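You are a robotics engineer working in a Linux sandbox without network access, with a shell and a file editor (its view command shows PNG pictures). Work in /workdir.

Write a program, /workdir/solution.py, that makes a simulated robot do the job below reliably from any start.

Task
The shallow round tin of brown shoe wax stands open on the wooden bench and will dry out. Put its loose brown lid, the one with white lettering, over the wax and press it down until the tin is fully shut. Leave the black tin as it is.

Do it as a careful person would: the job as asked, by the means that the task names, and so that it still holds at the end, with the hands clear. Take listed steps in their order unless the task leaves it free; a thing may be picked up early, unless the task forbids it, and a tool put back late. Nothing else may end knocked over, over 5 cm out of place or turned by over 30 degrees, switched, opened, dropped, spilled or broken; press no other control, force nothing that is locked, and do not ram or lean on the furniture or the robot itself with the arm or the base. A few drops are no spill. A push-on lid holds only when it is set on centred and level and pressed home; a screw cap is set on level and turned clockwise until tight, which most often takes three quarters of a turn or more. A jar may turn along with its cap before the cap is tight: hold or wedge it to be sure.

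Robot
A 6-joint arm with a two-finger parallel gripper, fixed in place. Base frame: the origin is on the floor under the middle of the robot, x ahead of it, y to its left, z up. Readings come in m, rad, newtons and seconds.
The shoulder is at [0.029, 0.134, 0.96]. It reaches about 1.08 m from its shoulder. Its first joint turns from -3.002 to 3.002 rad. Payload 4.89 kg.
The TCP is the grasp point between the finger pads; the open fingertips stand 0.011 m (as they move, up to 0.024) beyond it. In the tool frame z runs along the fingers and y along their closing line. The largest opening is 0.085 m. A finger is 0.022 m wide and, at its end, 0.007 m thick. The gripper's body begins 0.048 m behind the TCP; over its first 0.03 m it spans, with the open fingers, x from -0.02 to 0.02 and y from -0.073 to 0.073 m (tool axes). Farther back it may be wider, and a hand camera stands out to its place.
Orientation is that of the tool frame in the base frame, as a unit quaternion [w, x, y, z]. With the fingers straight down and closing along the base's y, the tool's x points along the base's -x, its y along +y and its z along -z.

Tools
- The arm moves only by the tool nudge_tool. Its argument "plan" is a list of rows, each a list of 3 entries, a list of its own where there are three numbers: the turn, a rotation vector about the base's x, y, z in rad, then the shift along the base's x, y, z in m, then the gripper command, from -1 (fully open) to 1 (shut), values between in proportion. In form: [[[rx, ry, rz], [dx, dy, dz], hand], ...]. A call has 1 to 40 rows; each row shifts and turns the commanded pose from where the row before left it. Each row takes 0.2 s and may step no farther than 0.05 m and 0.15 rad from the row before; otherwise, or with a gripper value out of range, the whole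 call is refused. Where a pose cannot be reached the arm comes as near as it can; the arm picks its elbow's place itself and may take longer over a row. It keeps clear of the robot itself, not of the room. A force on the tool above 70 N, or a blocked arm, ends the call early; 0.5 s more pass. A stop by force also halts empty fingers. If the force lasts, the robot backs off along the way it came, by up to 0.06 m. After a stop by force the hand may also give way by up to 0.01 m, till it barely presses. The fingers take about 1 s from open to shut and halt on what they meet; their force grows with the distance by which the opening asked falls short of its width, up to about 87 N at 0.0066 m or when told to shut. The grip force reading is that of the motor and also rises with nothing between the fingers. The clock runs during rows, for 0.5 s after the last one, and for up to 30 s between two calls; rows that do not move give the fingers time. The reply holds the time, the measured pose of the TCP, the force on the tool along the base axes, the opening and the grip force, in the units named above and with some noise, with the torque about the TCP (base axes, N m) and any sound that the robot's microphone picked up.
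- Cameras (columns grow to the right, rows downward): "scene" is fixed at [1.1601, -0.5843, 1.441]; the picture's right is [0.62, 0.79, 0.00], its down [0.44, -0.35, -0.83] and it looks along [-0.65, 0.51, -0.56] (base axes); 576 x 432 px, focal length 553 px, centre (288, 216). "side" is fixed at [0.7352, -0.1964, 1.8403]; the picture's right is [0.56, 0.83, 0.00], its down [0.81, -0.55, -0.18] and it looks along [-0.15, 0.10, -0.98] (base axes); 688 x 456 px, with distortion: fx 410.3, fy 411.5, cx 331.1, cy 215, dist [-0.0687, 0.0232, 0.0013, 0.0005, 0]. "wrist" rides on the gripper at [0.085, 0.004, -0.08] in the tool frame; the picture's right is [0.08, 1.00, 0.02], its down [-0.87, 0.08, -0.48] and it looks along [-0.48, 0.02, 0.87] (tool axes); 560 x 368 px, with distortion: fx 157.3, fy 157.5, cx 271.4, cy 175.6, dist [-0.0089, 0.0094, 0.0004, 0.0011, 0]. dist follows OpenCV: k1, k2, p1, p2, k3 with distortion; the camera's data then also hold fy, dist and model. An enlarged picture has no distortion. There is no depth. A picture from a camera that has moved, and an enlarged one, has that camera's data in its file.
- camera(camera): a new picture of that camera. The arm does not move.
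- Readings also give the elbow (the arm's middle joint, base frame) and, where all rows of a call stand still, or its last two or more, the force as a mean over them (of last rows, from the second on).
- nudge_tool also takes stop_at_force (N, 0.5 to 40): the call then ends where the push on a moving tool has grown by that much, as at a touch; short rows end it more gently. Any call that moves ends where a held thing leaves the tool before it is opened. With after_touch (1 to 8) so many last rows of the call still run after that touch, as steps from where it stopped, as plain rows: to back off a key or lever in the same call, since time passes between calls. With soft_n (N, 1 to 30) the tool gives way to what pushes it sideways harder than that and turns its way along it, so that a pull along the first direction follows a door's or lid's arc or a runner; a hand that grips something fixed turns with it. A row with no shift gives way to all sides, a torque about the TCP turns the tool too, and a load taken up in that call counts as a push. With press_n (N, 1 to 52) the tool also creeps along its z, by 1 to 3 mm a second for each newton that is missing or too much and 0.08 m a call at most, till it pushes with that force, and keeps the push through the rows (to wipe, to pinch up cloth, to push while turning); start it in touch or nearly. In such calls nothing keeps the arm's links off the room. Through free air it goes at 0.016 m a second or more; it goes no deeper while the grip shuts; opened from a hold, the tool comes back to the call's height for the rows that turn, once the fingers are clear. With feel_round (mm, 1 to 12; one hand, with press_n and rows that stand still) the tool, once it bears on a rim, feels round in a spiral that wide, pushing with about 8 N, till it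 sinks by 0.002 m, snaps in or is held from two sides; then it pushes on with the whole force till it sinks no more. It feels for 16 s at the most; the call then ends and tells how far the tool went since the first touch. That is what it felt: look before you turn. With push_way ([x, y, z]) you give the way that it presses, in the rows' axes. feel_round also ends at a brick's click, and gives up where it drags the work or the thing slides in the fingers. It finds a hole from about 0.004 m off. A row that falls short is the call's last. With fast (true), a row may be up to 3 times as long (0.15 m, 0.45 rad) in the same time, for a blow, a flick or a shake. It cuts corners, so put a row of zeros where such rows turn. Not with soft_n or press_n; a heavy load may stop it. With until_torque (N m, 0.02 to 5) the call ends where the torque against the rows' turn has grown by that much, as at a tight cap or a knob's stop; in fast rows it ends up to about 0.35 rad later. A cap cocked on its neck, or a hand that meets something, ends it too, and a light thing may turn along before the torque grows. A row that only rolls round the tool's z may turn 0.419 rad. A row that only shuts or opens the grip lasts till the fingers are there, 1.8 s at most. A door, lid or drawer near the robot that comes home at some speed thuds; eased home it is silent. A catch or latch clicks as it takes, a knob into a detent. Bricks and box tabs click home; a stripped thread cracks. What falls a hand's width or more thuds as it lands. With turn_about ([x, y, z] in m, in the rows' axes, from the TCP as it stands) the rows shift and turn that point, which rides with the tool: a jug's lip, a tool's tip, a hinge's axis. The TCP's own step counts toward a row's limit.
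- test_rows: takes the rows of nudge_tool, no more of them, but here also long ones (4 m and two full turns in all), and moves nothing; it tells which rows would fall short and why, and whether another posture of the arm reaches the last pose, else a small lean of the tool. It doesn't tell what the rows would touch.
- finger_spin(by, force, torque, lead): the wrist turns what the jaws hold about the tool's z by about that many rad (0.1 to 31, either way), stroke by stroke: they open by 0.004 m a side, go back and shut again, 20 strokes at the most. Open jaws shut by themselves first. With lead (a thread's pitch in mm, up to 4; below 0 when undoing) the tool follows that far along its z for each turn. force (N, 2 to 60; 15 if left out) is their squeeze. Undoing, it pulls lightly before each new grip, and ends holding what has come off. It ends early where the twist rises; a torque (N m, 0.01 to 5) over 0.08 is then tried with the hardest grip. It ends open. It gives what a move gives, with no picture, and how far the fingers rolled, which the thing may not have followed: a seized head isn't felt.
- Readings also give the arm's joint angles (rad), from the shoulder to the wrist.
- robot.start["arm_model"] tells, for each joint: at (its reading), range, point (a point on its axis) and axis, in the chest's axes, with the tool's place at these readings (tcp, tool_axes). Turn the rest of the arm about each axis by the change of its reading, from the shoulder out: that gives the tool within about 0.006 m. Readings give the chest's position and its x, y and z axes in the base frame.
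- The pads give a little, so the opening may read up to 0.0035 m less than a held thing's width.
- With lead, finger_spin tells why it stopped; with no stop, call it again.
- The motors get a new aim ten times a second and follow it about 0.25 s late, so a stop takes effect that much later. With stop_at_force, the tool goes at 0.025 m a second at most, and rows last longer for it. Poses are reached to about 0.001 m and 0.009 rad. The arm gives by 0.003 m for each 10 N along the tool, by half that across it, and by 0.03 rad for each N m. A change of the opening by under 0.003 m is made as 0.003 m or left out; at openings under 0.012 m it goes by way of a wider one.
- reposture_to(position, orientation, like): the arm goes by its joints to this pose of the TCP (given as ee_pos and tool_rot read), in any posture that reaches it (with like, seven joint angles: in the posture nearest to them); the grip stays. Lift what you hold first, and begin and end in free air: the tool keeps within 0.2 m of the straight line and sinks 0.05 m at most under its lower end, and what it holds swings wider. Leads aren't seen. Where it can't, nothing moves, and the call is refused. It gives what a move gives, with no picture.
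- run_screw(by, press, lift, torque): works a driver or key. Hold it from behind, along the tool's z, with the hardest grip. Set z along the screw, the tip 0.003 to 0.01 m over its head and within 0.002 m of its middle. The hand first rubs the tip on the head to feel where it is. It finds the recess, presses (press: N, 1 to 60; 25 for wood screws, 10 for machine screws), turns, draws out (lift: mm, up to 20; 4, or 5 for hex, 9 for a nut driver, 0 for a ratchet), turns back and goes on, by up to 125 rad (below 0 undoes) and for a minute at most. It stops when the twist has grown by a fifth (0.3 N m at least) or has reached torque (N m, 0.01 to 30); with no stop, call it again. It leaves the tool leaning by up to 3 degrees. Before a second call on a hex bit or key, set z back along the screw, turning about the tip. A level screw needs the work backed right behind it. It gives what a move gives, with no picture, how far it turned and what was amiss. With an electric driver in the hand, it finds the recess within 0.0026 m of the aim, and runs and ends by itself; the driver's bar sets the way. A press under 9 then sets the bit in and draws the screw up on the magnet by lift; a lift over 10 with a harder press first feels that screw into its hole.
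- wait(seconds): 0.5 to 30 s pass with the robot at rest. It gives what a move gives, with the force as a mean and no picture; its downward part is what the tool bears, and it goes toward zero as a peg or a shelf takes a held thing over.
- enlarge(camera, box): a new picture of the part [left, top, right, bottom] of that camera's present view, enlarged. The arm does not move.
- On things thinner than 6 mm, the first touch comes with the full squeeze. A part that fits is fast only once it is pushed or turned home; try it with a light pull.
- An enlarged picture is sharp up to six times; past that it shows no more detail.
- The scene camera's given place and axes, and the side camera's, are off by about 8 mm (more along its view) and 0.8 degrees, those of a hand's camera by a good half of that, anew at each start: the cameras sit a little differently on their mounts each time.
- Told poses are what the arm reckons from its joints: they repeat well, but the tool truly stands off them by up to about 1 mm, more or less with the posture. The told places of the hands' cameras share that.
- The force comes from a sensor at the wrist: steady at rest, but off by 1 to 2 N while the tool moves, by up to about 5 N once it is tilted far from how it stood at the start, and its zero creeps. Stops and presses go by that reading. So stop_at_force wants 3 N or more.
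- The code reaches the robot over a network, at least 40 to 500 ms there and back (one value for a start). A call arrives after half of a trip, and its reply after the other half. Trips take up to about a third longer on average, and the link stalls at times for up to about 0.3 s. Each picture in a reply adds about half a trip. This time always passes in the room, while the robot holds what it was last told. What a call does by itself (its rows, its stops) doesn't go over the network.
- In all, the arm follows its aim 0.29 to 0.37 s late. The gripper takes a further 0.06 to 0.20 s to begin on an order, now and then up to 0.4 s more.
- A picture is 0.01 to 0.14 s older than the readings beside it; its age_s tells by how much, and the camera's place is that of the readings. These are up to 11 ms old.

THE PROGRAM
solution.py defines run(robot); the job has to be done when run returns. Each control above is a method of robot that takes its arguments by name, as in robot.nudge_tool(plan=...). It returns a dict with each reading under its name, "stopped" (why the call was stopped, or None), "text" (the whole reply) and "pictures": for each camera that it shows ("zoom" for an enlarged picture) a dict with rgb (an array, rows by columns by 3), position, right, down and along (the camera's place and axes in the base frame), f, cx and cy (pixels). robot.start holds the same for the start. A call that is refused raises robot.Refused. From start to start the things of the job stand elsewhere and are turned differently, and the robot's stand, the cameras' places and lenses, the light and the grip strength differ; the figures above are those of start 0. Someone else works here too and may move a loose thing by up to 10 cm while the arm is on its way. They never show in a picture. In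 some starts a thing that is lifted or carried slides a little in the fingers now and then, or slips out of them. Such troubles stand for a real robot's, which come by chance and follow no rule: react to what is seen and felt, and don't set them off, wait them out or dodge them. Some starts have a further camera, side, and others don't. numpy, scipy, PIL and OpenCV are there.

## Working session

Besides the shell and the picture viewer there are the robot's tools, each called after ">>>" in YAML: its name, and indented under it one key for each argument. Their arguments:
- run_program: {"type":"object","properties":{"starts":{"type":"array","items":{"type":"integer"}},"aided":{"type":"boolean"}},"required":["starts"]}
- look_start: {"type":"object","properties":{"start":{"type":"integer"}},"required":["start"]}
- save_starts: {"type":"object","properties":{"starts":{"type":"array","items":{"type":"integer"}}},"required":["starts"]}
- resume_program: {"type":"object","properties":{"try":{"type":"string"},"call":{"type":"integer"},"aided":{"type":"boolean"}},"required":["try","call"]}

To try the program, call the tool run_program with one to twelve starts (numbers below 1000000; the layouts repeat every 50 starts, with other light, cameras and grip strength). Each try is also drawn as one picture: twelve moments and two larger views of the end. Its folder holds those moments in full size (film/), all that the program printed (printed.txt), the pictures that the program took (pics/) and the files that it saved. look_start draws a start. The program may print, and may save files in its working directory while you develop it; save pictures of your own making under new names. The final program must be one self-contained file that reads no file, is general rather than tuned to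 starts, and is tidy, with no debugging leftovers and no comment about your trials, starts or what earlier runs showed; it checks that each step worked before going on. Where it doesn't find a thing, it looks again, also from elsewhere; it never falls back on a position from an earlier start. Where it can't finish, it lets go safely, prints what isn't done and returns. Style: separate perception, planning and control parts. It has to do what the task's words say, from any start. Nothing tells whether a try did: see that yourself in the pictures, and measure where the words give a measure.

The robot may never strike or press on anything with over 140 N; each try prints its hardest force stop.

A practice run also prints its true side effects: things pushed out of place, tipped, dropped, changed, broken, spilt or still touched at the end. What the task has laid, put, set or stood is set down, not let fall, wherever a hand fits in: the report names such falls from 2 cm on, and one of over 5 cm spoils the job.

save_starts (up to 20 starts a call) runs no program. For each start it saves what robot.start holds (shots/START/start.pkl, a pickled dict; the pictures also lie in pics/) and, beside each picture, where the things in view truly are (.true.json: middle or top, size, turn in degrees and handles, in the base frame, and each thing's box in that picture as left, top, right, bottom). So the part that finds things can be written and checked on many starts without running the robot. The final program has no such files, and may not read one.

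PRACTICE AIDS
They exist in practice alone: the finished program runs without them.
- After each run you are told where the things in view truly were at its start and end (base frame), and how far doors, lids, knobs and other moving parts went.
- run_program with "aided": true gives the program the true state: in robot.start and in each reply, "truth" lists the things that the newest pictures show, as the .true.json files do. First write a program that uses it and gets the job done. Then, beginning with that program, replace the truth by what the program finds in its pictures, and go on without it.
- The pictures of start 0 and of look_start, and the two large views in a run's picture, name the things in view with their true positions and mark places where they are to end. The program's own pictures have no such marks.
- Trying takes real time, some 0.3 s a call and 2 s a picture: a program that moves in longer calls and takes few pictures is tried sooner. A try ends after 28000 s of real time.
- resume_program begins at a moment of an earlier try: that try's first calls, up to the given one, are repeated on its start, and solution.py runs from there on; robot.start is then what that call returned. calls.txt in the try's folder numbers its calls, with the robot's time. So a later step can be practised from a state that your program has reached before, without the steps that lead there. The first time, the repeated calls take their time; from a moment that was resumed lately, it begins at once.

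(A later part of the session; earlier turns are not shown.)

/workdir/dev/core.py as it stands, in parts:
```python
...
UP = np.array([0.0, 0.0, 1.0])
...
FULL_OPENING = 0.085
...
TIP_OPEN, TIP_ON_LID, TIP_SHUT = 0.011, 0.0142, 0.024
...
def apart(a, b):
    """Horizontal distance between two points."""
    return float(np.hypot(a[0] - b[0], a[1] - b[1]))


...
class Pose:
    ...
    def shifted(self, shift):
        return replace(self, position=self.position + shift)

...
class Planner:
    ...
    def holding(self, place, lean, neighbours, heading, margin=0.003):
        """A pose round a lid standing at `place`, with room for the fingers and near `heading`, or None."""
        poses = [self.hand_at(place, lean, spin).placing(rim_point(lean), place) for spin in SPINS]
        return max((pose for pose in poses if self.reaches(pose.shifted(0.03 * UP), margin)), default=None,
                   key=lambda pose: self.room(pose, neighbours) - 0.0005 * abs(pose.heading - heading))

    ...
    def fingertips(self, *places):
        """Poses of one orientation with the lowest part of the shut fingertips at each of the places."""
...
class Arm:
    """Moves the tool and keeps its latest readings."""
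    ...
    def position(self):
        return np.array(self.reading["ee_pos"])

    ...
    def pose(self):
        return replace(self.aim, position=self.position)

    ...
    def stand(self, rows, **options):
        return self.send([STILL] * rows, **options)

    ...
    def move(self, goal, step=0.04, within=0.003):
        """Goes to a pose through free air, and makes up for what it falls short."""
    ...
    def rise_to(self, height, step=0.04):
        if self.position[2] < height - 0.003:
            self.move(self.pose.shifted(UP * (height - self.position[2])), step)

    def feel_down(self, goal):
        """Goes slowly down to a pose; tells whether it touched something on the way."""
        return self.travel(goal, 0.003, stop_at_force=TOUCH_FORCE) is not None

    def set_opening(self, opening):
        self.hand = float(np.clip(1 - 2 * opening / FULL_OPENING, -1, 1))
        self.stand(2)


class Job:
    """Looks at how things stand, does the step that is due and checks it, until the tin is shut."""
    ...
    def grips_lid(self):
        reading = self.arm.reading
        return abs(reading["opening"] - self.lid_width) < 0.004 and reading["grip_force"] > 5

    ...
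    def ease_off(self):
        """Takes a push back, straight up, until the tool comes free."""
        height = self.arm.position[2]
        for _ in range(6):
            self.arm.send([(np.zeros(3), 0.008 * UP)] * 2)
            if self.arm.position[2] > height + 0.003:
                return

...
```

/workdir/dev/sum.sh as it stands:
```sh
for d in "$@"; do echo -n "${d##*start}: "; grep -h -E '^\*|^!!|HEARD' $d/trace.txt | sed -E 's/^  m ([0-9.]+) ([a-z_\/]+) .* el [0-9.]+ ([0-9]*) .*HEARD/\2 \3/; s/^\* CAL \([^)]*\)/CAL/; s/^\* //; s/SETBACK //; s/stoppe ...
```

```bash
cd /workdir && bash dev/sum.sh runs/018* | tr ';' '\n' | cut -c1-140; cp dev/core.py solution.py; python3 -m pyflakes solution.py 2>&1 | head; grep -n -i -E 'truth|debug|open\(|trial|start [0-9]|TODO' solution.py
```

```text
28: CAL r 34.93 misfit 0.13
LOOK (-137.3 -28.5 -7.2) tilt 0.00 tin (849.1 -561.1 886.6)
GRASP lean 20.0 spin -0.00
TEST stale 0.075
!!  the lid does not lie centred and level on the tin
LOOK (-74.1 -16.3 -0.4) tilt 0.21 tin (849.9 -561.5 887.2)
LOOK (-74.1 -16.1 -7.4) tilt 0.00 tin (849.5 -560.9 886.6)
GRASP lean 20.0 spin 0.14
TEST stale 0.06
!!  the lid does not lie centred and level on the tin
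LOOK (-0.9 -0.1 2.1) tilt 0.27 tin (797.4 -590.5 886.8)
LOOK (-68.1 -33.6 -7.7) tilt 0.00 tin (849.5 -561.2 887.0)
GRASP lean 20.0 spin 0.56
TEST stale 0.048
!!  the lid does not lie centred and level on the tin
!! look/locate the brown lid cannot be measured
!! look/locate the brown lid cannot be measured
LOOK (3.9 1.2 5.8) tilt 0.22 tin (802.4 -568.5 887.1)
LOOK (-75.5 -8.3 -7.8) tilt 0.00 tin (849.4 -561.3 886.5)
GRASP lean 20.0 spin 0.14
TEST stale 0.033
!! press_home the lid did not snap home
LOOK (-0.7 -0.1 8.3) tilt 0.00 tin (816.7 -564.6 886.8)
GRASP lean 15.0 spin 0.14
!! carry_to_tin the tin is out of reach with this grasp
LOOK (-33.8 -3.9 8.3) tilt 0.00 tin (849.5 -561.1 887.0)
GRASP lean 20.0 spin 0.14
TEST stale 0.02
!! press_home the lid did not snap home
LOOK (0.2 -1.1 8.6) tilt 0.00 tin (831.4 -569.0 886.8)
GRASP lean 17.5
press_home 25 snap

3: CAL r 34.88 misfit 0.11
LOOK (-10.6 -132.3 -6.9) tilt 0.00 tin (821.8 -37.9 886.1)
GRASP lean 0.0
TEST stale 0.075
!!  the lid does not lie centred and level on the tin
LOOK (-6.4 -72.5 1.2) tilt 0.22 tin (821.9 -38.7 886.0)
LOOK (-6.4 -75.6 -7.2) tilt 0.00 tin (822.0 -38.3 886.1)
GRASP lean 0.0 spin 0.84
TEST stale 0.06
!!  the lid does not lie centred and level on the tin
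LOOK (11.0 -49.1 8.4) tilt 0.17 tin (822.1 -39.1 886.2)
LOOK (17.6 -73.6 -6.9) tilt 0.00 tin (822.7 -41.7 885.7)
GRASP lean 0.0 spin 1.26
TEST stale 0.048
!!  the lid does not lie centred and level on the tin
LOOK (-5.5 1.8 10.4) tilt 0.25 tin (819.9 -89.3 886.0)
LOOK (-1.8 -75.4 -7.4) tilt 0.00 tin (822.8 -44.1 886.4)
GRASP lean 0.0 spin 1.40
TEST stale 0.033
!! press_home the lid did not snap home
LOOK (0.4 0.4 8.8) tilt 0.00 tin (822.4 -76.9 886.8)
GRASP lean 0.0 spin 1.40
TEST stale 0.02
!! press_home the lid did not snap home
LOOK (0.2 -0.6 8.9) tilt 0.00 tin (828.3 -62.3 886.4)
GRASP lean 0.0 spin 0.14
press_home 25 snap
python3.13: No module named pyflakes
```

>>> run_program:
  starts: [200,201,202,203,204,205,206,207,208,209,210,211]

```text
start 200: the program ran to its end; ended at 65 s after 54 calls; force stops 0; side effects: none; picture: runs/019_start200/film.png
truly, at the start (base frame, m): shoe wax tin middle [0.829, -0.195, 0.886], turned 52.0 degrees
truly, at the end (base frame, m): shoe wax tin middle [0.829, -0.194, 0.886], turned 52.0 degrees; wax tin lid middle [0.829, -0.194, 0.898], turned -81.0 degrees; wax tin lid middle [0.875, -0.066, 0.898], turned -96.0 degrees; shoe wax tin middle [0.875, -0.066, 0.886], turned -96.0 degrees; tea towel middle [1.137, -0.054, 0.879], its own corners [[1.032, 0.148, 0.884], [0.999, -0.205, 0.882], [1.225, -0.244, 0.882], [1.259, 0.109, 0.879]], 100% lying open; checked napkin middle [1.13, -0.421, 0.878], its own corners [[1.007, -0.285, 0.878], [0.994, -0.545, 0.879], [1.254, -0.557, 0.878], [1.266, -0.298, 0.878]], 100% lying open
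The brown tin is shut.

start 201: the program ran to its end; ended at 68 s after 56 calls; force stops 0; side effects: none; picture: runs/019_start201/film.png
truly, at the start (base frame, m): shoe wax tin middle [0.79, -0.389, 0.887], turned -44.0 degrees
truly, at the end (base frame, m): shoe wax tin middle [0.79, -0.389, 0.887], turned -44.0 degrees; wax tin lid middle [0.79, -0.389, 0.899], turned -74.0 degrees; wax tin lid middle [0.854, -0.264, 0.899], turned -92.0 degrees; shoe wax tin middle [0.854, -0.264, 0.887], turned -92.0 degrees; checked napkin middle [1.142, -0.35, 0.879], its own corners [[1.009, -0.223, 0.879], [1.015, -0.483, 0.879], [1.275, -0.477, 0.879], [1.269, -0.217, 0.879]], 100% lying open; flannel middle [1.089, -0.681, 0.882], its own corners [[1.001, -0.568, 0.882], [0.976, -0.763, 0.882], [1.172, -0.79, 0.883], [1.197, -0.594, 0.882]], 100% lying open
The brown tin is shut.

start 202: the program ran to its end; ended at 77 s after 55 calls; force stops 0; side effects: none; picture: runs/019_start202/film.png
truly, at the start (base frame, m): shoe wax tin middle [0.898, -0.099, 0.894], turned 171.0 degrees; wax tin lid middle [0.796, -0.204, 0.89], turned -93.0 degrees
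truly, at the end (base frame, m): shoe wax tin middle [0.898, -0.1, 0.894], turned 171.0 degrees; wax tin lid middle [0.898, -0.1, 0.906], turned -77.0 degrees; wax tin lid middle [0.826, 0.125, 0.906], turned -88.0 degrees; shoe wax tin middle [0.826, 0.125, 0.894], turned -88.0 degrees; tea towel middle [1.089, 0.034, 0.887], its own corners [[0.958, 0.22, 0.892], [0.972, -0.134, 0.89], [1.202, -0.143, 0.89], [1.189, 0.212, 0.887]], 100% lying open; checked napkin middle [1.132, -0.331, 0.886], its own corners [[0.991, -0.212, 0.886], [1.013, -0.471, 0.887], [1.272, -0.449, 0.886], [1.25, -0.19, 0.886]], 100% lying open; clothes peg jaw middle [1.25, -0.058, 0.897], turned to -0.0 degrees (shut 0.0, open 19.0); clothes peg middle [1.259, -0.055, 0.897], turned -87.0 degrees; clothes peg jaw middle [1.247, 0.021, 0.897], turned to -0.0 degrees (shut 0.0, open 19.0); clothes peg middle [1.256, 0.024, 0.897], turned -87.0 degrees; clothes peg middle [1.274, -0.054, 0.897], turned 94.0 degrees; clothes peg jaw middle [1.284, -0.051, 0.897], turned to -0.0 degrees (shut 0.0, open 19.0); clothes peg jaw middle [1.272, 0.022, 0.897], turned to -0.0 degrees (shut 0.0, open 19.0); clothes peg middle [1.245, 0.103, 0.897], turned 92.0 degrees; clothes peg middle [1.299, -0.053, 0.897], turned 93.0 degrees; clothes peg jaw middle [1.254, 0.106, 0.897], turned to -0.0 degrees (shut 0.0, open 19.0)
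truly, parts that move: clothes peg jaw turns from 0 (shut) to 19 (open) degrees: -0 at the start, -0 to -0 on the way, -0 at the end; clothes peg jaw turns from 0 (shut) to 19 (open) degrees: -0 at the start, -0 to -0 on the way, -0 at the end; clothes peg jaw turns from 0 (shut) to 19 (open) degrees: -0 at the start, -0 to -0 on the way, -0 at the end; clothes peg jaw turns from 0 (shut) to 19 (open) degrees: -0 at the start, -0 to -0 on the way, -0 at the end; clothes peg jaw turns from 0 (shut) to 19 (open) degrees: -0 at the start, -0 to -0 on the way, -0 at the end; clothes peg jaw turns from 0 (shut) to 19 (open) degrees: -0 at the start, -0 to -0 on the way, -0 at the end
The brown tin is shut.

start 203: the program ran to its end; ended at 61 s after 54 calls; force stops 0; side effects: none; picture: runs/019_start203/film.png
truly, at the start (base frame, m): shoe wax tin middle [0.822, -0.039, 0.879], turned 153.0 degrees; wax tin lid middle [0.811, -0.17, 0.875], turned -83.0 degrees; wax tin lid middle [0.838, 0.152, 0.891], turned -87.0 degrees; shoe wax tin middle [0.838, 0.152, 0.879], turned -87.0 degrees
truly, at the end (base frame, m): shoe wax tin middle [0.822, -0.038, 0.879], turned 153.0 degrees; wax tin lid middle [0.822, -0.038, 0.891], turned -73.0 degrees; wax tin lid middle [0.838, 0.152, 0.891], turned -87.0 degrees; shoe wax tin middle [0.838, 0.152, 0.879], turned -87.0 degrees; tea towel middle [1.102, 0.091, 0.872], its own corners [[0.967, 0.274, 0.877], [0.989, -0.079, 0.875], [1.218, -0.083, 0.874], [1.198, 0.271, 0.872]], 100% lying open; checked napkin middle [1.152, -0.273, 0.871], its own corners [[1.009, -0.157, 0.871], [1.037, -0.416, 0.871], [1.295, -0.388, 0.871], [1.267, -0.13, 0.871]], 100% lying open
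The brown tin is shut.

start 204: the program ran to its end; ended at 65 s after 55 calls; force stops 0; side effects: none; picture: runs/019_start204/film.png
truly, at the start (base frame, m): shoe wax tin middle [0.95, -0.342, 0.896], turned -147.0 degrees
truly, at the end (base frame, m): shoe wax tin middle [0.95, -0.342, 0.896], turned -147.0 degrees; wax tin lid middle [0.95, -0.342, 0.908], turned -64.0 degrees; wax tin lid middle [0.871, -0.224, 0.908], turned -86.0 degrees; shoe wax tin middle [0.871, -0.224, 0.896], turned -86.0 degrees; checked napkin middle [1.165, -0.281, 0.888], its own corners [[1.021, -0.167, 0.888], [1.052, -0.425, 0.889], [1.31, -0.394, 0.888], [1.279, -0.136, 0.888]], 100% lying open; flannel middle [1.145, -0.615, 0.891], its own corners [[1.046, -0.511, 0.891], [1.04, -0.708, 0.891], [1.238, -0.715, 0.892], [1.244, -0.518, 0.891]], 100% lying open; dosing cup middle [1.292, -0.504, 0.919], turned -132.0 degrees
The brown tin is shut.

start 205: the program ran to its end; ended at 73 s after 52 calls; force stops 0; side effects: none; picture: runs/019_start205/film.png
truly, at the start (base frame, m): shoe wax tin middle [0.839, -0.271, 0.886], turned 9.0 degrees; wax tin lid middle [0.8, -0.452, 0.882], turned -94.0 degrees; wax tin lid middle [0.839, -0.132, 0.898], turned -86.0 degrees; shoe wax tin middle [0.839, -0.132, 0.886], turned -86.0 degrees
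truly, at the end (base frame, m): shoe wax tin middle [0.839, -0.271, 0.886], turned 9.0 degrees; wax tin lid middle [0.839, -0.271, 0.899], turned -82.0 degrees; wax tin lid middle [0.839, -0.132, 0.898], turned -86.0 degrees; shoe wax tin middle [0.839, -0.132, 0.886], turned -86.0 degrees; checked napkin middle [1.138, -0.259, 0.878], its own corners [[0.993, -0.145, 0.878], [1.024, -0.403, 0.878], [1.282, -0.373, 0.878], [1.252, -0.115, 0.878]], 100% lying open; flannel middle [1.117, -0.593, 0.881], its own corners [[1.018, -0.489, 0.881], [1.011, -0.686, 0.881], [1.209, -0.694, 0.882], [1.216, -0.497, 0.88]], 100% lying open
The brown tin is shut.

start 206: the program ran to its end; ended at 67 s after 57 calls; force stops 0; side effects: none; picture: runs/019_start206/film.png
truly, at the start (base frame, m): shoe wax tin middle [0.935, -0.115, 0.897], turned 83.0 degrees; wax tin lid middle [0.844, -0.281, 0.893], turned -72.0 degrees
truly, at the end (base frame, m): shoe wax tin middle [0.935, -0.114, 0.897], turned 83.0 degrees; wax tin lid middle [0.935, -0.114, 0.91], turned -60.0 degrees; wax tin lid middle [0.904, 0.045, 0.91], turned -89.0 degrees; shoe wax tin middle [0.904, 0.045, 0.897], turned -89.0 degrees; tea towel middle [1.164, 0.013, 0.891], its own corners [[1.037, 0.202, 0.895], [1.043, -0.152, 0.893], [1.272, -0.166, 0.893], [1.268, 0.188, 0.89]], 100% lying open; checked napkin middle [1.197, -0.353, 0.89], its own corners [[1.06, -0.231, 0.89], [1.075, -0.49, 0.89], [1.335, -0.474, 0.89], [1.319, -0.215, 0.89]], 100% lying open; clothes peg jaw middle [1.322, -0.083, 0.9], turned to -0.0 degrees (shut 0.0, open 19.0); clothes peg middle [1.331, -0.08, 0.901], turned -89.0 degrees; clothes peg jaw middle [1.321, -0.004, 0.9], turned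 to -0.0 degrees (shut 0.0, open 19.0); clothes peg middle [1.331, -0.001, 0.901], turned -88.0 degrees; clothes peg middle [1.347, -0.08, 0.901], turned 92.0 degrees
truly, parts that move: clothes peg jaw turns from 0 (shut) to 19 (open) degrees: -0 at the start, -0 to -0 on the way, -0 at the end; clothes peg jaw turns from 0 (shut) to 19 (open) degrees: -0 at the start, -0 to -0 on the way, -0 at the end; clothes peg jaw turns from 0 (shut) to 19 (open) degrees: -0 at the start, -0 to -0 on the way, -0 at the end
The brown tin is shut.

start 207: the program ran to its end; ended at 75 s after 59 calls; force stops 0; side effects: none; picture: runs/019_start207/film.png
truly, at the start (base frame, m): shoe wax tin middle [0.908, -0.445, 0.879], turned 152.0 degrees
truly, at the end (base frame, m): shoe wax tin middle [0.909, -0.444, 0.879], turned 153.0 degrees; wax tin lid middle [0.909, -0.444, 0.891], turned -95.0 degrees; wax tin lid middle [0.895, -0.244, 0.891], turned -95.0 degrees; shoe wax tin middle [0.895, -0.244, 0.879], turned -95.0 degrees; checked napkin middle [1.167, -0.445, 0.871], its own corners [[1.043, -0.31, 0.871], [1.033, -0.57, 0.871], [1.292, -0.58, 0.871], [1.302, -0.32, 0.871]], 100% lying open; flannel middle [1.095, -0.772, 0.874], its own corners [[1.013, -0.654, 0.874], [0.976, -0.847, 0.874], [1.171, -0.886, 0.875], [1.208, -0.692, 0.874]], 100% lying open
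The brown tin is shut.

start 208: the program ran to its end; ended at 74 s after 53 calls; force stops 0; side effects: none; picture: runs/019_start208/film.png
truly, at the start (base frame, m): shoe wax tin middle [0.843, 0.088, 0.897], turned -38.0 degrees
truly, at the end (base frame, m): shoe wax tin middle [0.843, 0.088, 0.897], turned -38.0 degrees; wax tin lid middle [0.843, 0.088, 0.909], turned -63.0 degrees; wax tin lid middle [0.893, 0.193, 0.909], turned -87.0 degrees; shoe wax tin middle [0.893, 0.193, 0.897], turned -87.0 degrees; tea towel middle [1.157, 0.124, 0.89], its own corners [[1.023, 0.307, 0.894], [1.044, -0.046, 0.892], [1.273, -0.051, 0.892], [1.254, 0.303, 0.89]], 100% lying open; powder scoop middle [1.006, 0.401, 0.9], turned -121.0 degrees; washing powder tub middle [1.137, 0.399, 0.939], turned -94.0 degrees
The brown tin is shut.

start 209: the program ran to its end; ended at 100 s after 61 calls; force stops 0; side effects: none; picture: runs/019_start209/film.png
truly, at the start (base frame, m): shoe wax tin middle [0.761, -0.336, 0.896], turned 24.0 degrees; wax tin lid middle [0.768, -0.501, 0.892], turned -106.0 degrees; wax tin lid middle [0.817, -0.177, 0.908], turned -91.0 degrees; shoe wax tin middle [0.817, -0.177, 0.896], turned -91.0 degrees
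truly, at the end (base frame, m): shoe wax tin middle [0.761, -0.335, 0.896], turned 24.0 degrees; wax tin lid middle [0.761, -0.335, 0.908], turned -96.0 degrees; wax tin lid middle [0.817, -0.177, 0.908], turned -91.0 degrees; shoe wax tin middle [0.817, -0.177, 0.896], turned -91.0 degrees; checked napkin middle [1.102, -0.404, 0.889], its own corners [[0.968, -0.279, 0.889], [0.976, -0.538, 0.889], [1.236, -0.53, 0.889], [1.228, -0.27, 0.889]], 100% lying open
The brown tin is shut.

start 210: the program ran to its end; ended at 72 s after 54 calls; force stops 0; side effects: none; picture: runs/019_start210/film.png
truly, at the start (base frame, m): shoe wax tin middle [0.871, -0.252, 0.894], turned 83.0 degrees
truly, at the end (base frame, m): shoe wax tin middle [0.871, -0.252, 0.894], turned 83.0 degrees; wax tin lid middle [0.871, -0.252, 0.906], turned -75.0 degrees; wax tin lid middle [0.899, -0.129, 0.906], turned -86.0 degrees; shoe wax tin middle [0.899, -0.129, 0.894], turned -86.0 degrees
The brown tin is shut.

start 211: the program ran to its end; ended at 70 s after 58 calls; force stops 0; side effects: none; picture: runs/019_start211/film.png
truly, at the start (base frame, m): shoe wax tin middle [0.997, -0.097, 0.884], turned -88.0 degrees
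truly, at the end (base frame, m): shoe wax tin middle [0.997, -0.097, 0.884], turned -88.0 degrees; wax tin lid middle [0.997, -0.097, 0.896], turned -78.0 degrees; wax tin lid middle [0.92, 0.059, 0.896], turned -93.0 degrees; shoe wax tin middle [0.92, 0.059, 0.884], turned -93.0 degrees; tea towel middle [1.175, -0.036, 0.877], its own corners [[1.061, 0.16, 0.882], [1.044, -0.193, 0.88], [1.272, -0.222, 0.88], [1.29, 0.132, 0.877]], 100% lying open; powder scoop middle [1.053, 0.238, 0.888], turned -51.0 degrees; clothes peg middle [1.336, -0.14, 0.887], turned -92.0 degrees; clothes peg middle [1.341, -0.061, 0.887], turned -92.0 degrees; checked napkin middle [1.185, -0.403, 0.876], its own corners [[1.056, -0.273, 0.876], [1.055, -0.533, 0.877], [1.315, -0.534, 0.876], [1.316, -0.274, 0.876]], 100% lying open; clothes peg middle [1.352, -0.141, 0.887], turned 89.0 degrees; clothes peg jaw middle [1.356, -0.064, 0.887], turned to -0.0 degrees (shut 0.0, open 19.0); clothes peg jaw middle [1.361, -0.139, 0.887], turned to -0.0 degrees (shut 0.0, open 19.0); clothes peg middle [1.365, -0.062, 0.887], turned -94.0 degrees; washing powder tub middle [1.178, 0.252, 0.926], turned -103.0 degrees; clothes peg middle [1.376, -0.142, 0.887], turned 88.0 degrees; clothes peg middle [1.381, -0.063, 0.887], turned 86.0 degrees
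truly, parts that move: clothes peg jaw turns from 0 (shut) to 19 (open) degrees: -0 at the start, -0 to -0 on the way, -0 at the end; clothes peg jaw turns from 0 (shut) to 19 (open) degrees: -0 at the start, -0 to -0 on the way, -0 at the end; clothes peg jaw turns from 0 (shut) to 19 (open) degrees: -0 at the start, -0 to -0 on the way, -0 at the end
The brown tin is shut.
```

```bash
cd /workdir && ls runs/019_start205; tail -14 runs/019_start205/calls.txt | cut -c1-260; grep -l -i snap -r runs/019_start205 --include=*.txt --include=*.json
```

```text
calls.txt
film
film.png
pics
printed.txt
solution.py
39 52.3 s nudge_tool
40 53.6 s nudge_tool
41 55.1 s nudge_tool
42 55.5 s enlarge
43 58.4 s nudge_tool
44 60.1 s nudge_tool
45 61.9 s nudge_tool
46 64.7 s nudge_tool
47 66.0 s nudge_tool
48 67.4 s nudge_tool
49 68.7 s nudge_tool
50 71.2 s nudge_tool
51 72.8 s nudge_tool
52 73.0 s enlarge
```

View /workdir/runs/019_start205/film.png

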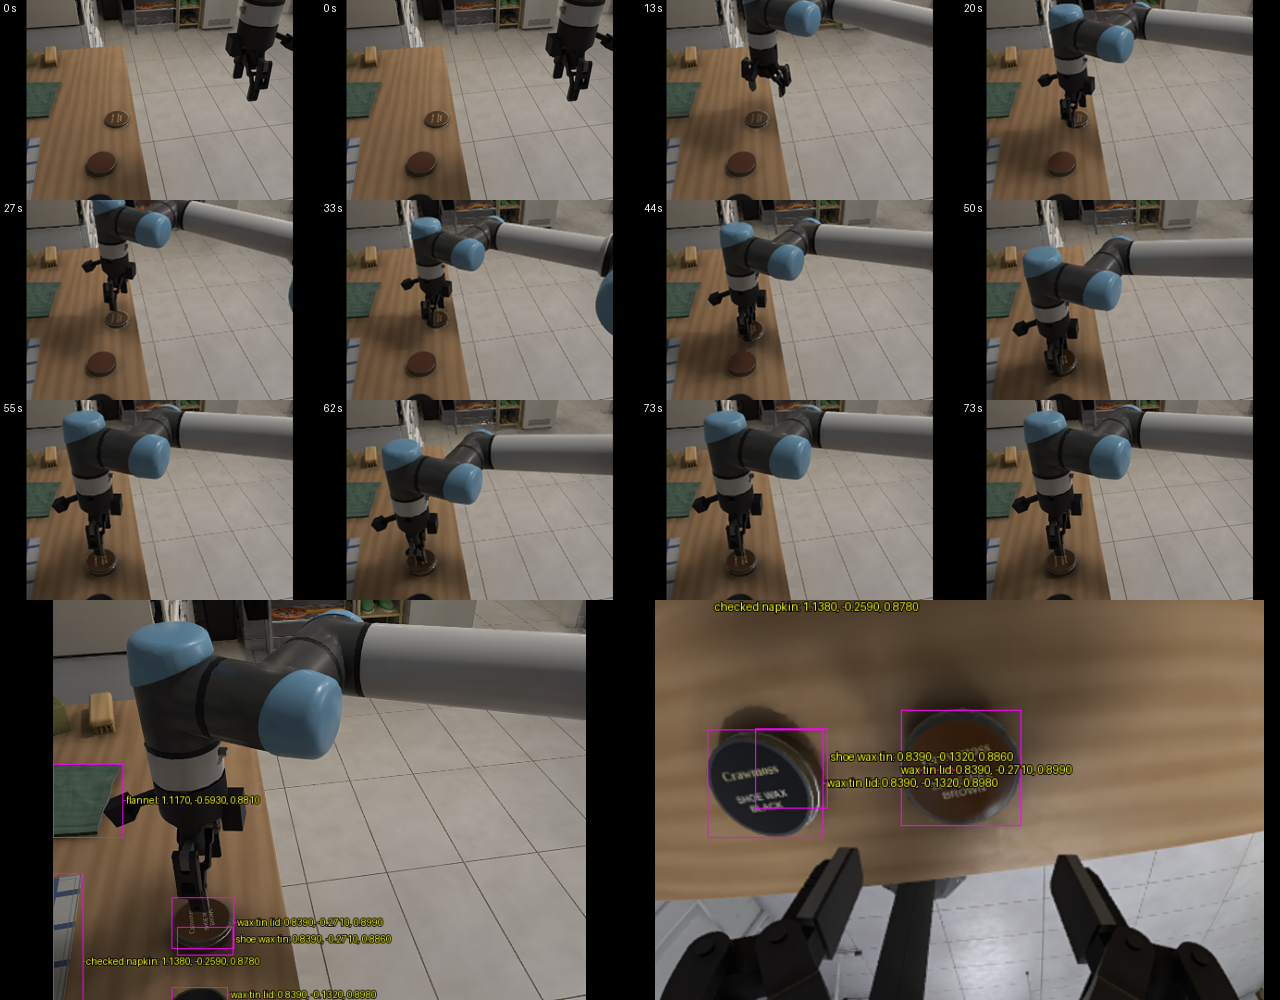

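```bash
cd /workdir && cat > dev/x_check.py <<'EOF'

def run(robot):
    job=Job(robot); arm=job.arm
    arm.set_opening(0.0)
    for name,p in (('brown',[0.839,-0.271,0.9025]),('black',[0.839,-0.132,0.9025]))*2:
        above,=job.planner.fingertips(np.array(p)+0.008*UP)
        arm.move(above.shifted(0.02*UP)); arm.move(above,0.02,within=0.001)
        arm.feel_down(above.shifted(-0.014*UP))
        arm.stand(12,press_n=6,push_way=[0,0,-1])
        print(name,'touch z',arm.position[2],'force',arm.reading['ft_force'],arm.reading.get('heard'))
        arm.move(above.shifted(0.02*UP))
    arm.set_opening(FULL_OPENING)
    g=job.planner.holding(np.array([0.839,-0.271,0.8955]),0.0,[np.array([0.839,-0.132,0.9])],arm.pose.heading)
    arm.move(g.shifted(0.03*UP)); arm.move(g,0.01,within=0.001); arm.set_opening(0.074)
    arm.move(g.shifted(0.015*UP),0.005)
    r=robot.camera(camera='scene')
    for t in r['truth']:
        if 'wax' in str(t): print(t)
EOF
cat dev/core.py dev/x_check.py > solution.py
```

```text
(no output)
```

>>> resume_program:
  try: "019_start205"
  call: 52
  aided: true

```text
start 205: the program crashed; ended at 73 s after 0 calls; force stops 0; side effects: none; picture: runs/020_start205/film.png
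truly, at the start (base frame, m): shoe wax tin middle [0.839, -0.271, 0.886], turned 9.0 degrees; wax tin lid middle [0.8, -0.452, 0.882], turned -94.0 degrees; wax tin lid middle [0.839, -0.132, 0.898], turned -86.0 degrees; shoe wax tin middle [0.839, -0.132, 0.886], turned -86.0 degrees
truly, at the end (base frame, m): shoe wax tin middle [0.839, -0.271, 0.886], turned 9.0 degrees; wax tin lid middle [0.839, -0.271, 0.899], turned -82.0 degrees; wax tin lid middle [0.839, -0.132, 0.898], turned -86.0 degrees; shoe wax tin middle [0.839, -0.132, 0.886], turned -86.0 degrees; checked napkin middle [1.138, -0.259, 0.878], its own corners [[0.993, -0.145, 0.878], [1.024, -0.403, 0.878], [1.282, -0.373, 0.878], [1.252, -0.115, 0.878]], 100% lying open; flannel middle [1.117, -0.593, 0.881], its own corners [[1.018, -0.489, 0.881], [1.011, -0.686, 0.881], [1.209, -0.694, 0.882], [1.216, -0.497, 0.88]], 100% lying open
Traceback (most recent call last):
  File "solution.py", line 891, in run
    job=Job(robot); arm=job.arm
  File "solution.py", line 606, in __init__
    self.eyes = Eyes(robot, self.arm)
                ~~~~^^^^^^^^^^^^^^^^^
  File "solution.py", line 276, in __init__
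    wrist, to_tool = self.pictures["wrist"], arm.rotation.inv()
                     ~~~~~~~~~~~~~^^^^^^^^^
KeyError: 'wrist'
```

```bash
cd /workdir && cat > dev/x_check.py <<'EOF'

def run(robot):
    robot.start={**robot.start,**robot.wait(seconds=0.5)}
    arm=Arm(robot); arm.aim=replace(arm.aim,heading=(arm.aim.heading+np.pi)%(2*np.pi)-np.pi)
    def at(p): return replace(arm.pose,position=np.array(p))
    arm.set_opening(0.0)
    for name,p in (('brown',[0.839,-0.271,0.9025]),('black',[0.839,-0.132,0.9025]))*2:
        above=at(np.array(p)+(0.008+TIP_SHUT)*UP)
        arm.move(above.shifted(0.02*UP)); arm.move(above,0.02,within=0.001)
        arm.feel_down(above.shifted(-0.014*UP))
        arm.stand(12,press_n=4,push_way=[0,0,-1])
        print(name,'touch z',arm.position[2],'force',arm.reading['ft_force'],arm.reading.get('heard'))
        arm.move(above.shifted(0.02*UP))
    arm.set_opening(FULL_OPENING)
    g=at([0.839,-0.271,0.8965+TIP_ON_LID])
    arm.move(g.shifted(0.04*UP)); arm.move(g.shifted(0.012*UP),0.02,within=0.001); arm.feel_down(g); arm.set_opening(0.070)
    print('grip',arm.reading['opening'],arm.reading['grip_force'])
    arm.move(g.shifted(0.015*UP),0.005)
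    print('snap heard in this check:',arm.snapped)
EOF
cat dev/core.py dev/x_check.py > solution.py
```

```text
(no output)
```

>>> resume_program:
  try: "019_start205"
  call: 52
  aided: true

```text
start 205: the program ran to its end; ended at 130 s after 29 calls; force stops 0; side effects: wax brown lid is still touched; picture: runs/021_start205/film.png
truly, at the start (base frame, m): shoe wax tin middle [0.839, -0.271, 0.886], turned 9.0 degrees; wax tin lid middle [0.8, -0.452, 0.882], turned -94.0 degrees; wax tin lid middle [0.839, -0.132, 0.898], turned -86.0 degrees; shoe wax tin middle [0.839, -0.132, 0.886], turned -86.0 degrees
truly, at the end (base frame, m): shoe wax tin middle [0.839, -0.272, 0.9], turned 9.0 degrees; wax tin lid middle [0.839, -0.271, 0.913], turned -82.0 degrees; wax tin lid middle [0.839, -0.132, 0.898], turned -86.0 degrees; shoe wax tin middle [0.839, -0.132, 0.886], turned -86.0 degrees; checked napkin middle [1.138, -0.259, 0.878], its own corners [[0.993, -0.145, 0.878], [1.024, -0.403, 0.878], [1.282, -0.373, 0.878], [1.252, -0.115, 0.878]], 100% lying open; flannel middle [1.117, -0.593, 0.881], its own corners [[1.018, -0.489, 0.881], [1.011, -0.686, 0.881], [1.209, -0.694, 0.882], [1.216, -0.497, 0.88]], 100% lying open
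brown touch z 0.9269 force [-0.5, 0.2, 3.8] None
black touch z 0.926 force [-0.6, 0.0, 4.1] None
brown touch z 0.9269 force [-0.3, 0.3, 4.1] None
black touch z 0.9259 force [-1.1, 0.0, 4.3] None
grip 0.0768 61.3
snap heard in this check: False
```

```bash
cd /workdir && cat > dev/x_check2.py <<'EOF'

def run(robot):
    robot.start={**robot.start,**robot.wait(seconds=0.5)}
    arm=Arm(robot); arm.aim=replace(arm.aim,heading=(arm.aim.heading+np.pi)%(2*np.pi)-np.pi); arm.hand=1.0
    def at(p): return replace(arm.pose,position=np.array(p))
    def touch(name,p,f=4):
        above=at(np.array(p)+(0.006+TIP_SHUT)*UP)
        if apart(above.position,arm.position)>0.003:
            arm.rise_to(0.945); arm.move(at([p[0],p[1],0.945]))
        arm.move(above,0.02,within=0.001)
        arm.feel_down(above.shifted(-0.012*UP))
        arm.stand(12,press_n=f,push_way=[0,0,-1])
        print(name,f,'z',arm.position,'force',arm.reading['ft_force'],arm.reading.get('heard'))
        arm.ease_off()
    B=[0.839,-0.271,0.9025]; K=[0.839,-0.132,0.9025]
    print('snapped',arm.snapped,arm.position)
    for f in (4,25,4,52,4): touch('brown',B,f)
    for d in ([0.02,0,0],[-0.02,0,0],[0,0.02,0],[0,-0.02,0]): touch('brown'+str(d),np.add(B,d))
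    touch('black',K)
    touch('bench by brown',[0.839,-0.335,0.8785]); touch('bench between',[0.839,-0.2,0.8785]); touch('bench by black',[0.839,-0.068,0.8785])
    arm.rise_to(1.0)
    r=robot.camera(camera='wrist')
    for t in r['truth']:
        if 'wax' in str(t): print(t)
EOF
cat dev/core.py dev/x_check2.py > solution.py
```

```text
(no output)
```

>>> resume_program:
  try: "019_start205"
  call: 44
  aided: true

```text
start 205: the program crashed; ended at 68 s after 4 calls; force stops 0; side effects: wax brown lid is still touched; picture: runs/022_start205/film.png
truly, at the start (base frame, m): shoe wax tin middle [0.839, -0.271, 0.886], turned 9.0 degrees; wax tin lid middle [0.8, -0.452, 0.882], turned -94.0 degrees; wax tin lid middle [0.839, -0.132, 0.898], turned -86.0 degrees; shoe wax tin middle [0.839, -0.132, 0.886], turned -86.0 degrees
truly, at the end (base frame, m): shoe wax tin middle [0.839, -0.271, 0.886], turned 9.0 degrees; wax tin lid middle [0.839, -0.271, 0.899], turned -82.0 degrees; wax tin lid middle [0.839, -0.132, 0.898], turned -86.0 degrees; shoe wax tin middle [0.839, -0.132, 0.886], turned -86.0 degrees; checked napkin middle [1.138, -0.259, 0.878], its own corners [[0.993, -0.145, 0.878], [1.024, -0.403, 0.878], [1.282, -0.373, 0.878], [1.252, -0.115, 0.878]], 100% lying open; flannel middle [1.117, -0.593, 0.881], its own corners [[1.018, -0.489, 0.881], [1.011, -0.686, 0.881], [1.209, -0.694, 0.882], [1.216, -0.497, 0.88]], 100% lying open
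snapped False [ 0.8398 -0.2711  0.9359]
brown 4 z [ 0.8387 -0.2721  0.9269] force [-0.5, -0.3, 3.8] None
Traceback (most recent call last):
  File "solution.py", line 905, in run
    for f in (4,25,4,52,4): touch('brown',B,f)
                            ~~~~~^^^^^^^^^^^^^
  File "solution.py", line 902, in touch
    arm.ease_off()
    ^^^^^^^^^^^^
AttributeError: 'Arm' object has no attribute 'ease_off'
```

```bash
cd /workdir && sed -i 's/        arm.ease_off()/        Job.ease_off(type("J",(),{"arm":arm}))/' dev/x_check2.py && cat dev/core.py dev/x_check2.py > solution.py; grep -h HEARD runs/0*/trace.txt | sed -E 's/^  m ([0-9.]+) ([a-z_\/]+) .* el [0-9.]+ ([0-9]*) .*HEARD/\2 \3/' | sort | uniq -c | sort -rn
```

```text
     39 press_home 25 snap
     10 press_home 40 snap
      6 press_home 52 snap
      2 press_home/ease_off  snap
      1 set_on  snap
```

>>> resume_program:
  try: "019_start205"
  call: 44
  aided: true

```text
start 205: the program ran to its end; ended at 197 s after 76 calls; force stops 0; side effects: none; picture: runs/023_start205/film.png
truly, at the start (base frame, m): shoe wax tin middle [0.839, -0.271, 0.886], turned 9.0 degrees; wax tin lid middle [0.8, -0.452, 0.882], turned -94.0 degrees; wax tin lid middle [0.839, -0.132, 0.898], turned -86.0 degrees; shoe wax tin middle [0.839, -0.132, 0.886], turned -86.0 degrees
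truly, at the end (base frame, m): shoe wax tin middle [0.839, -0.271, 0.886], turned 9.0 degrees; wax tin lid middle [0.839, -0.132, 0.898], turned -86.0 degrees; shoe wax tin middle [0.839, -0.132, 0.886], turned -86.0 degrees; wax tin lid middle [0.839, -0.271, 0.898], turned -82.0 degrees; tea towel middle [1.084, 0.105, 0.879], its own corners [[0.947, 0.286, 0.883], [0.972, -0.067, 0.881], [1.202, -0.069, 0.881], [1.178, 0.285, 0.878]], 100% lying open; checked napkin middle [1.138, -0.259, 0.878], its own corners [[0.993, -0.145, 0.878], [1.024, -0.403, 0.878], [1.282, -0.373, 0.878], [1.252, -0.115, 0.878]], 100% lying open
snapped False [ 0.8398 -0.2711  0.9359]
brown 4 z [ 0.8387 -0.2721  0.9269] force [-0.5, -0.3, 3.8] None
brown 25 z [ 0.8384 -0.2713  0.9257] force [-4.0, 1.9, 25.2] snap
brown 4 z [ 0.8389 -0.2714  0.9259] force [-0.7, 0.4, 4.9] None
brown 52 z [ 0.8389 -0.2703  0.9256] force [-6.6, 3.7, 51.2] None
brown 4 z [ 0.839  -0.271   0.9257] force [-0.7, 0.4, 3.9] None
brown[0.02, 0, 0] 4 z [ 0.8596 -0.2709  0.9259] force [-0.2, 0.3, 4.0] None
brown[-0.02, 0, 0] 4 z [ 0.8195 -0.2716  0.926 ] force [-0.8, 0.0, 3.9] None
brown[0, 0.02, 0] 4 z [ 0.8393 -0.251   0.9259] force [-0.7, -0.2, 4.1] None
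brown[0, -0.02, 0] 4 z [ 0.8391 -0.2908  0.9258] force [-0.4, -0.1, 4.0] None
black 4 z [ 0.8389 -0.1327  0.9259] force [-0.6, 0.0, 4.1] None
bench by brown 4 z [ 0.8389 -0.3349  0.9015] force [-1.2, 0.1, 4.3] None
bench between 4 z [ 0.8389 -0.1998  0.9017] force [-1.5, 0.4, 3.7] None
bench by black 4 z [ 0.8396 -0.0683  0.9017] force [-0.2, -0.1, 3.3] None
{'name': 'shoe wax tin', 'centre': [0.839, -0.271, 0.886], 'size': [0.074, 0.074, 0.016], 'yaw': 9.0, 'tilt': 0, 'foot_top_z': [0.878, 0.894]}
{'name': 'wax tin lid', 'centre': [0.839, -0.132, 0.898], 'size': [0.077, 0.077, 0.008], 'yaw': -86.0, 'tilt': 0, 'foot_top_z': [0.894, 0.902]}
{'name': 'shoe wax tin', 'centre': [0.839, -0.132, 0.886], 'size': [0.074, 0.074, 0.016], 'yaw': -86.0, 'tilt': 0, 'foot_top_z': [0.878, 0.894]}
{'name': 'wax tin lid', 'centre': [0.839, -0.271, 0.898], 'size': [0.077, 0.077, 0.008], 'yaw': -82.0, 'tilt': 0, 'foot_top_z': [0.894, 0.902]}
```

```bash
cd /workdir && cat runs/019_start205/calls.txt | sed -n 28,52p | tr '\n' ';'; cat > solution.py <<'EOF'
def run(robot):
    print(robot.start['text'][:900])
    r=robot.wait(seconds=1.0); print(r['text'][:600])
EOF
```

```text
28 38.5 s nudge_tool;29 40.2 s nudge_tool;30 40.5 s enlarge;31 42.6 s nudge_tool;32 42.9 s enlarge;33 43.6 s enlarge;34 45.9 s nudge_tool;35 46.2 s enlarge;36 48.1 s nudge_tool;37 49.8 s nudge_tool;38 50.1 s enlarge;39 52.3 s nudge_tool;40 53.6 s nudge_tool;41 55.1 s nudge_tool;42 55.5 s enlarge;43 58.4 s nudge_tool;44 60.1 s nudge_tool;45 61.9 s nudge_tool;46 64.7 s nudge_tool;47 66.0 s nudge_tool;48 67.4 s nudge_tool;49 68.7 s nudge_tool;50 71.2 s nudge_tool;51 72.8 s nudge_tool;52 73.0 s enlarge;
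```

>>> resume_program:
  try: "019_start205"
  call: 46
  aided: true

```text
start 205: the program ran to its end; ended at 67 s after 1 calls; force stops 0; side effects: wax brown lid is still touched; picture: runs/024_start205/film.png
truly, at the start (base frame, m): shoe wax tin middle [0.839, -0.271, 0.886], turned 9.0 degrees; wax tin lid middle [0.8, -0.452, 0.882], turned -94.0 degrees; wax tin lid middle [0.839, -0.132, 0.898], turned -86.0 degrees; shoe wax tin middle [0.839, -0.132, 0.886], turned -86.0 degrees
truly, at the end (base frame, m): shoe wax tin middle [0.839, -0.271, 0.886], turned 9.0 degrees; wax tin lid middle [0.839, -0.271, 0.899], turned -82.0 degrees; wax tin lid middle [0.839, -0.132, 0.898], turned -86.0 degrees; shoe wax tin middle [0.839, -0.132, 0.886], turned -86.0 degrees; checked napkin middle [1.138, -0.259, 0.878], its own corners [[0.993, -0.145, 0.878], [1.024, -0.403, 0.878], [1.282, -0.373, 0.878], [1.252, -0.115, 0.878]], 100% lying open; flannel middle [1.117, -0.593, 0.881], its own corners [[1.018, -0.489, 0.881], [1.011, -0.686, 0.881], [1.209, -0.694, 0.882], [1.216, -0.497, 0.88]], 100% lying open
time_s: 64.7
ee_pos: [0.8389, -0.2709, 0.927]
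tool_rot: [0.0, 0.998, -0.065, 0.004]
ft_force: [-3.4, 3.2, 25.3]
mean force: [-3.03, 2.66, 21.18]
ft_torque: [0.21, 0.17, 0.0]
opening: 0.0
grip_force: 86.8
joint angles: [-0.499, 0.874, 0.0, 0.864, 1.745, 1.567, 2.775]
elbow: [0.3501, -0.1498, 1.2329]
joints allow a turn about the tool's z of: [0.175, -5.76]
chest position: [-0.0005, 0.0003, 0.9599]
chest axes: [[1.0, 0.0, 0.0008], [0.0, 1.0, -0.0003], [-0.0008, 0.0003, 1.0]]
time_s: 66.5
ee_pos: [0.839, -0.2709, 0.927]
tool_rot: [0.0, 0.998, -0.065, 0.004]
ft_force: [-3.3, 3.5, 25.1]
mean force: [-3.36, 3.39, 25.13]
ft_torque: [0.15, 0.18, 0.0]
opening: 0.0
grip_force: 86.7
joint angles: [-0.499, 0.874, 0.0, 0.864, 1.745, 1.567, 2.775]
elbow: [0.3501, -0.1498, 1.2329]
chest position: [-0.0005, 0.0003, 0.9599]
chest axes: [[1.0, 0.0, 0.0008], [0.0, 1.0, -0.0003], [-0.0008, 0.0003, 1.0]]
```

>>> resume_program:
  try: "019_start205"
  call: 45
  aided: true

```text
start 205: the program ran to its end; ended at 64 s after 1 calls; force stops 0; side effects: none; picture: runs/025_start205/film.png
truly, at the start (base frame, m): shoe wax tin middle [0.839, -0.271, 0.886], turned 9.0 degrees; wax tin lid middle [0.8, -0.452, 0.882], turned -94.0 degrees; wax tin lid middle [0.839, -0.132, 0.898], turned -86.0 degrees; shoe wax tin middle [0.839, -0.132, 0.886], turned -86.0 degrees
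truly, at the end (base frame, m): shoe wax tin middle [0.839, -0.271, 0.886], turned 9.0 degrees; wax tin lid middle [0.839, -0.271, 0.899], turned -82.0 degrees; wax tin lid middle [0.839, -0.132, 0.898], turned -86.0 degrees; shoe wax tin middle [0.839, -0.132, 0.886], turned -86.0 degrees; checked napkin middle [1.138, -0.259, 0.878], its own corners [[0.993, -0.145, 0.878], [1.024, -0.403, 0.878], [1.282, -0.373, 0.878], [1.252, -0.115, 0.878]], 100% lying open; flannel middle [1.117, -0.593, 0.881], its own corners [[1.018, -0.489, 0.881], [1.011, -0.686, 0.881], [1.209, -0.694, 0.882], [1.216, -0.497, 0.88]], 100% lying open
time_s: 61.9
ee_pos: [0.8389, -0.2709, 0.9272]
tool_rot: [0.0, 0.998, -0.066, 0.003]
ft_force: [-0.4, -0.6, 0.7]
ft_torque: [0.05, -0.06, 0.01]
opening: 0.0
grip_force: 84.9
joint angles: [-0.499, 0.873, 0.0, 0.862, 1.74, 1.569, 2.775]
elbow: [0.3491, -0.1499, 1.2331]
joints allow a turn about the tool's z of: [0.175, -5.76]
chest position: [0.0001, 0.0001, 0.9601]
chest axes: [[1.0, 0.0, 0.0], [0.0, 1.0, 0.0], [0.0, 0.0, 1.0]]
heard: snap
stopped in row 5: the force on the tool changed by as much as was asked; the commanded pose now lies on the row's line, as far along as the tool got
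time_s: 63.7
ee_pos: [0.839, -0.2709, 0.9273]
tool_rot: [0.0, 0.998, -0.065, 0.003]
ft_force: [-0.9, -0.6, 0.4]
mean force: [-0.54, -0.42, 0.33]
ft_torque: [0.08, -0.12, 0.0]
opening: 0.0
grip_force: 73.2
joint angles: [-0.499, 0.873, 0.0, 0.862, 1.74, 1.569, 2.775]
elbow: [0.3491, -0.1499, 1.2331]
chest position: [0.0001, 0.0001, 0.9601]
chest axes: [[1.0, 0.0, 0.0], [0.0, 1.0, 0.0], [0.0, 0.0, 1.0]]
```

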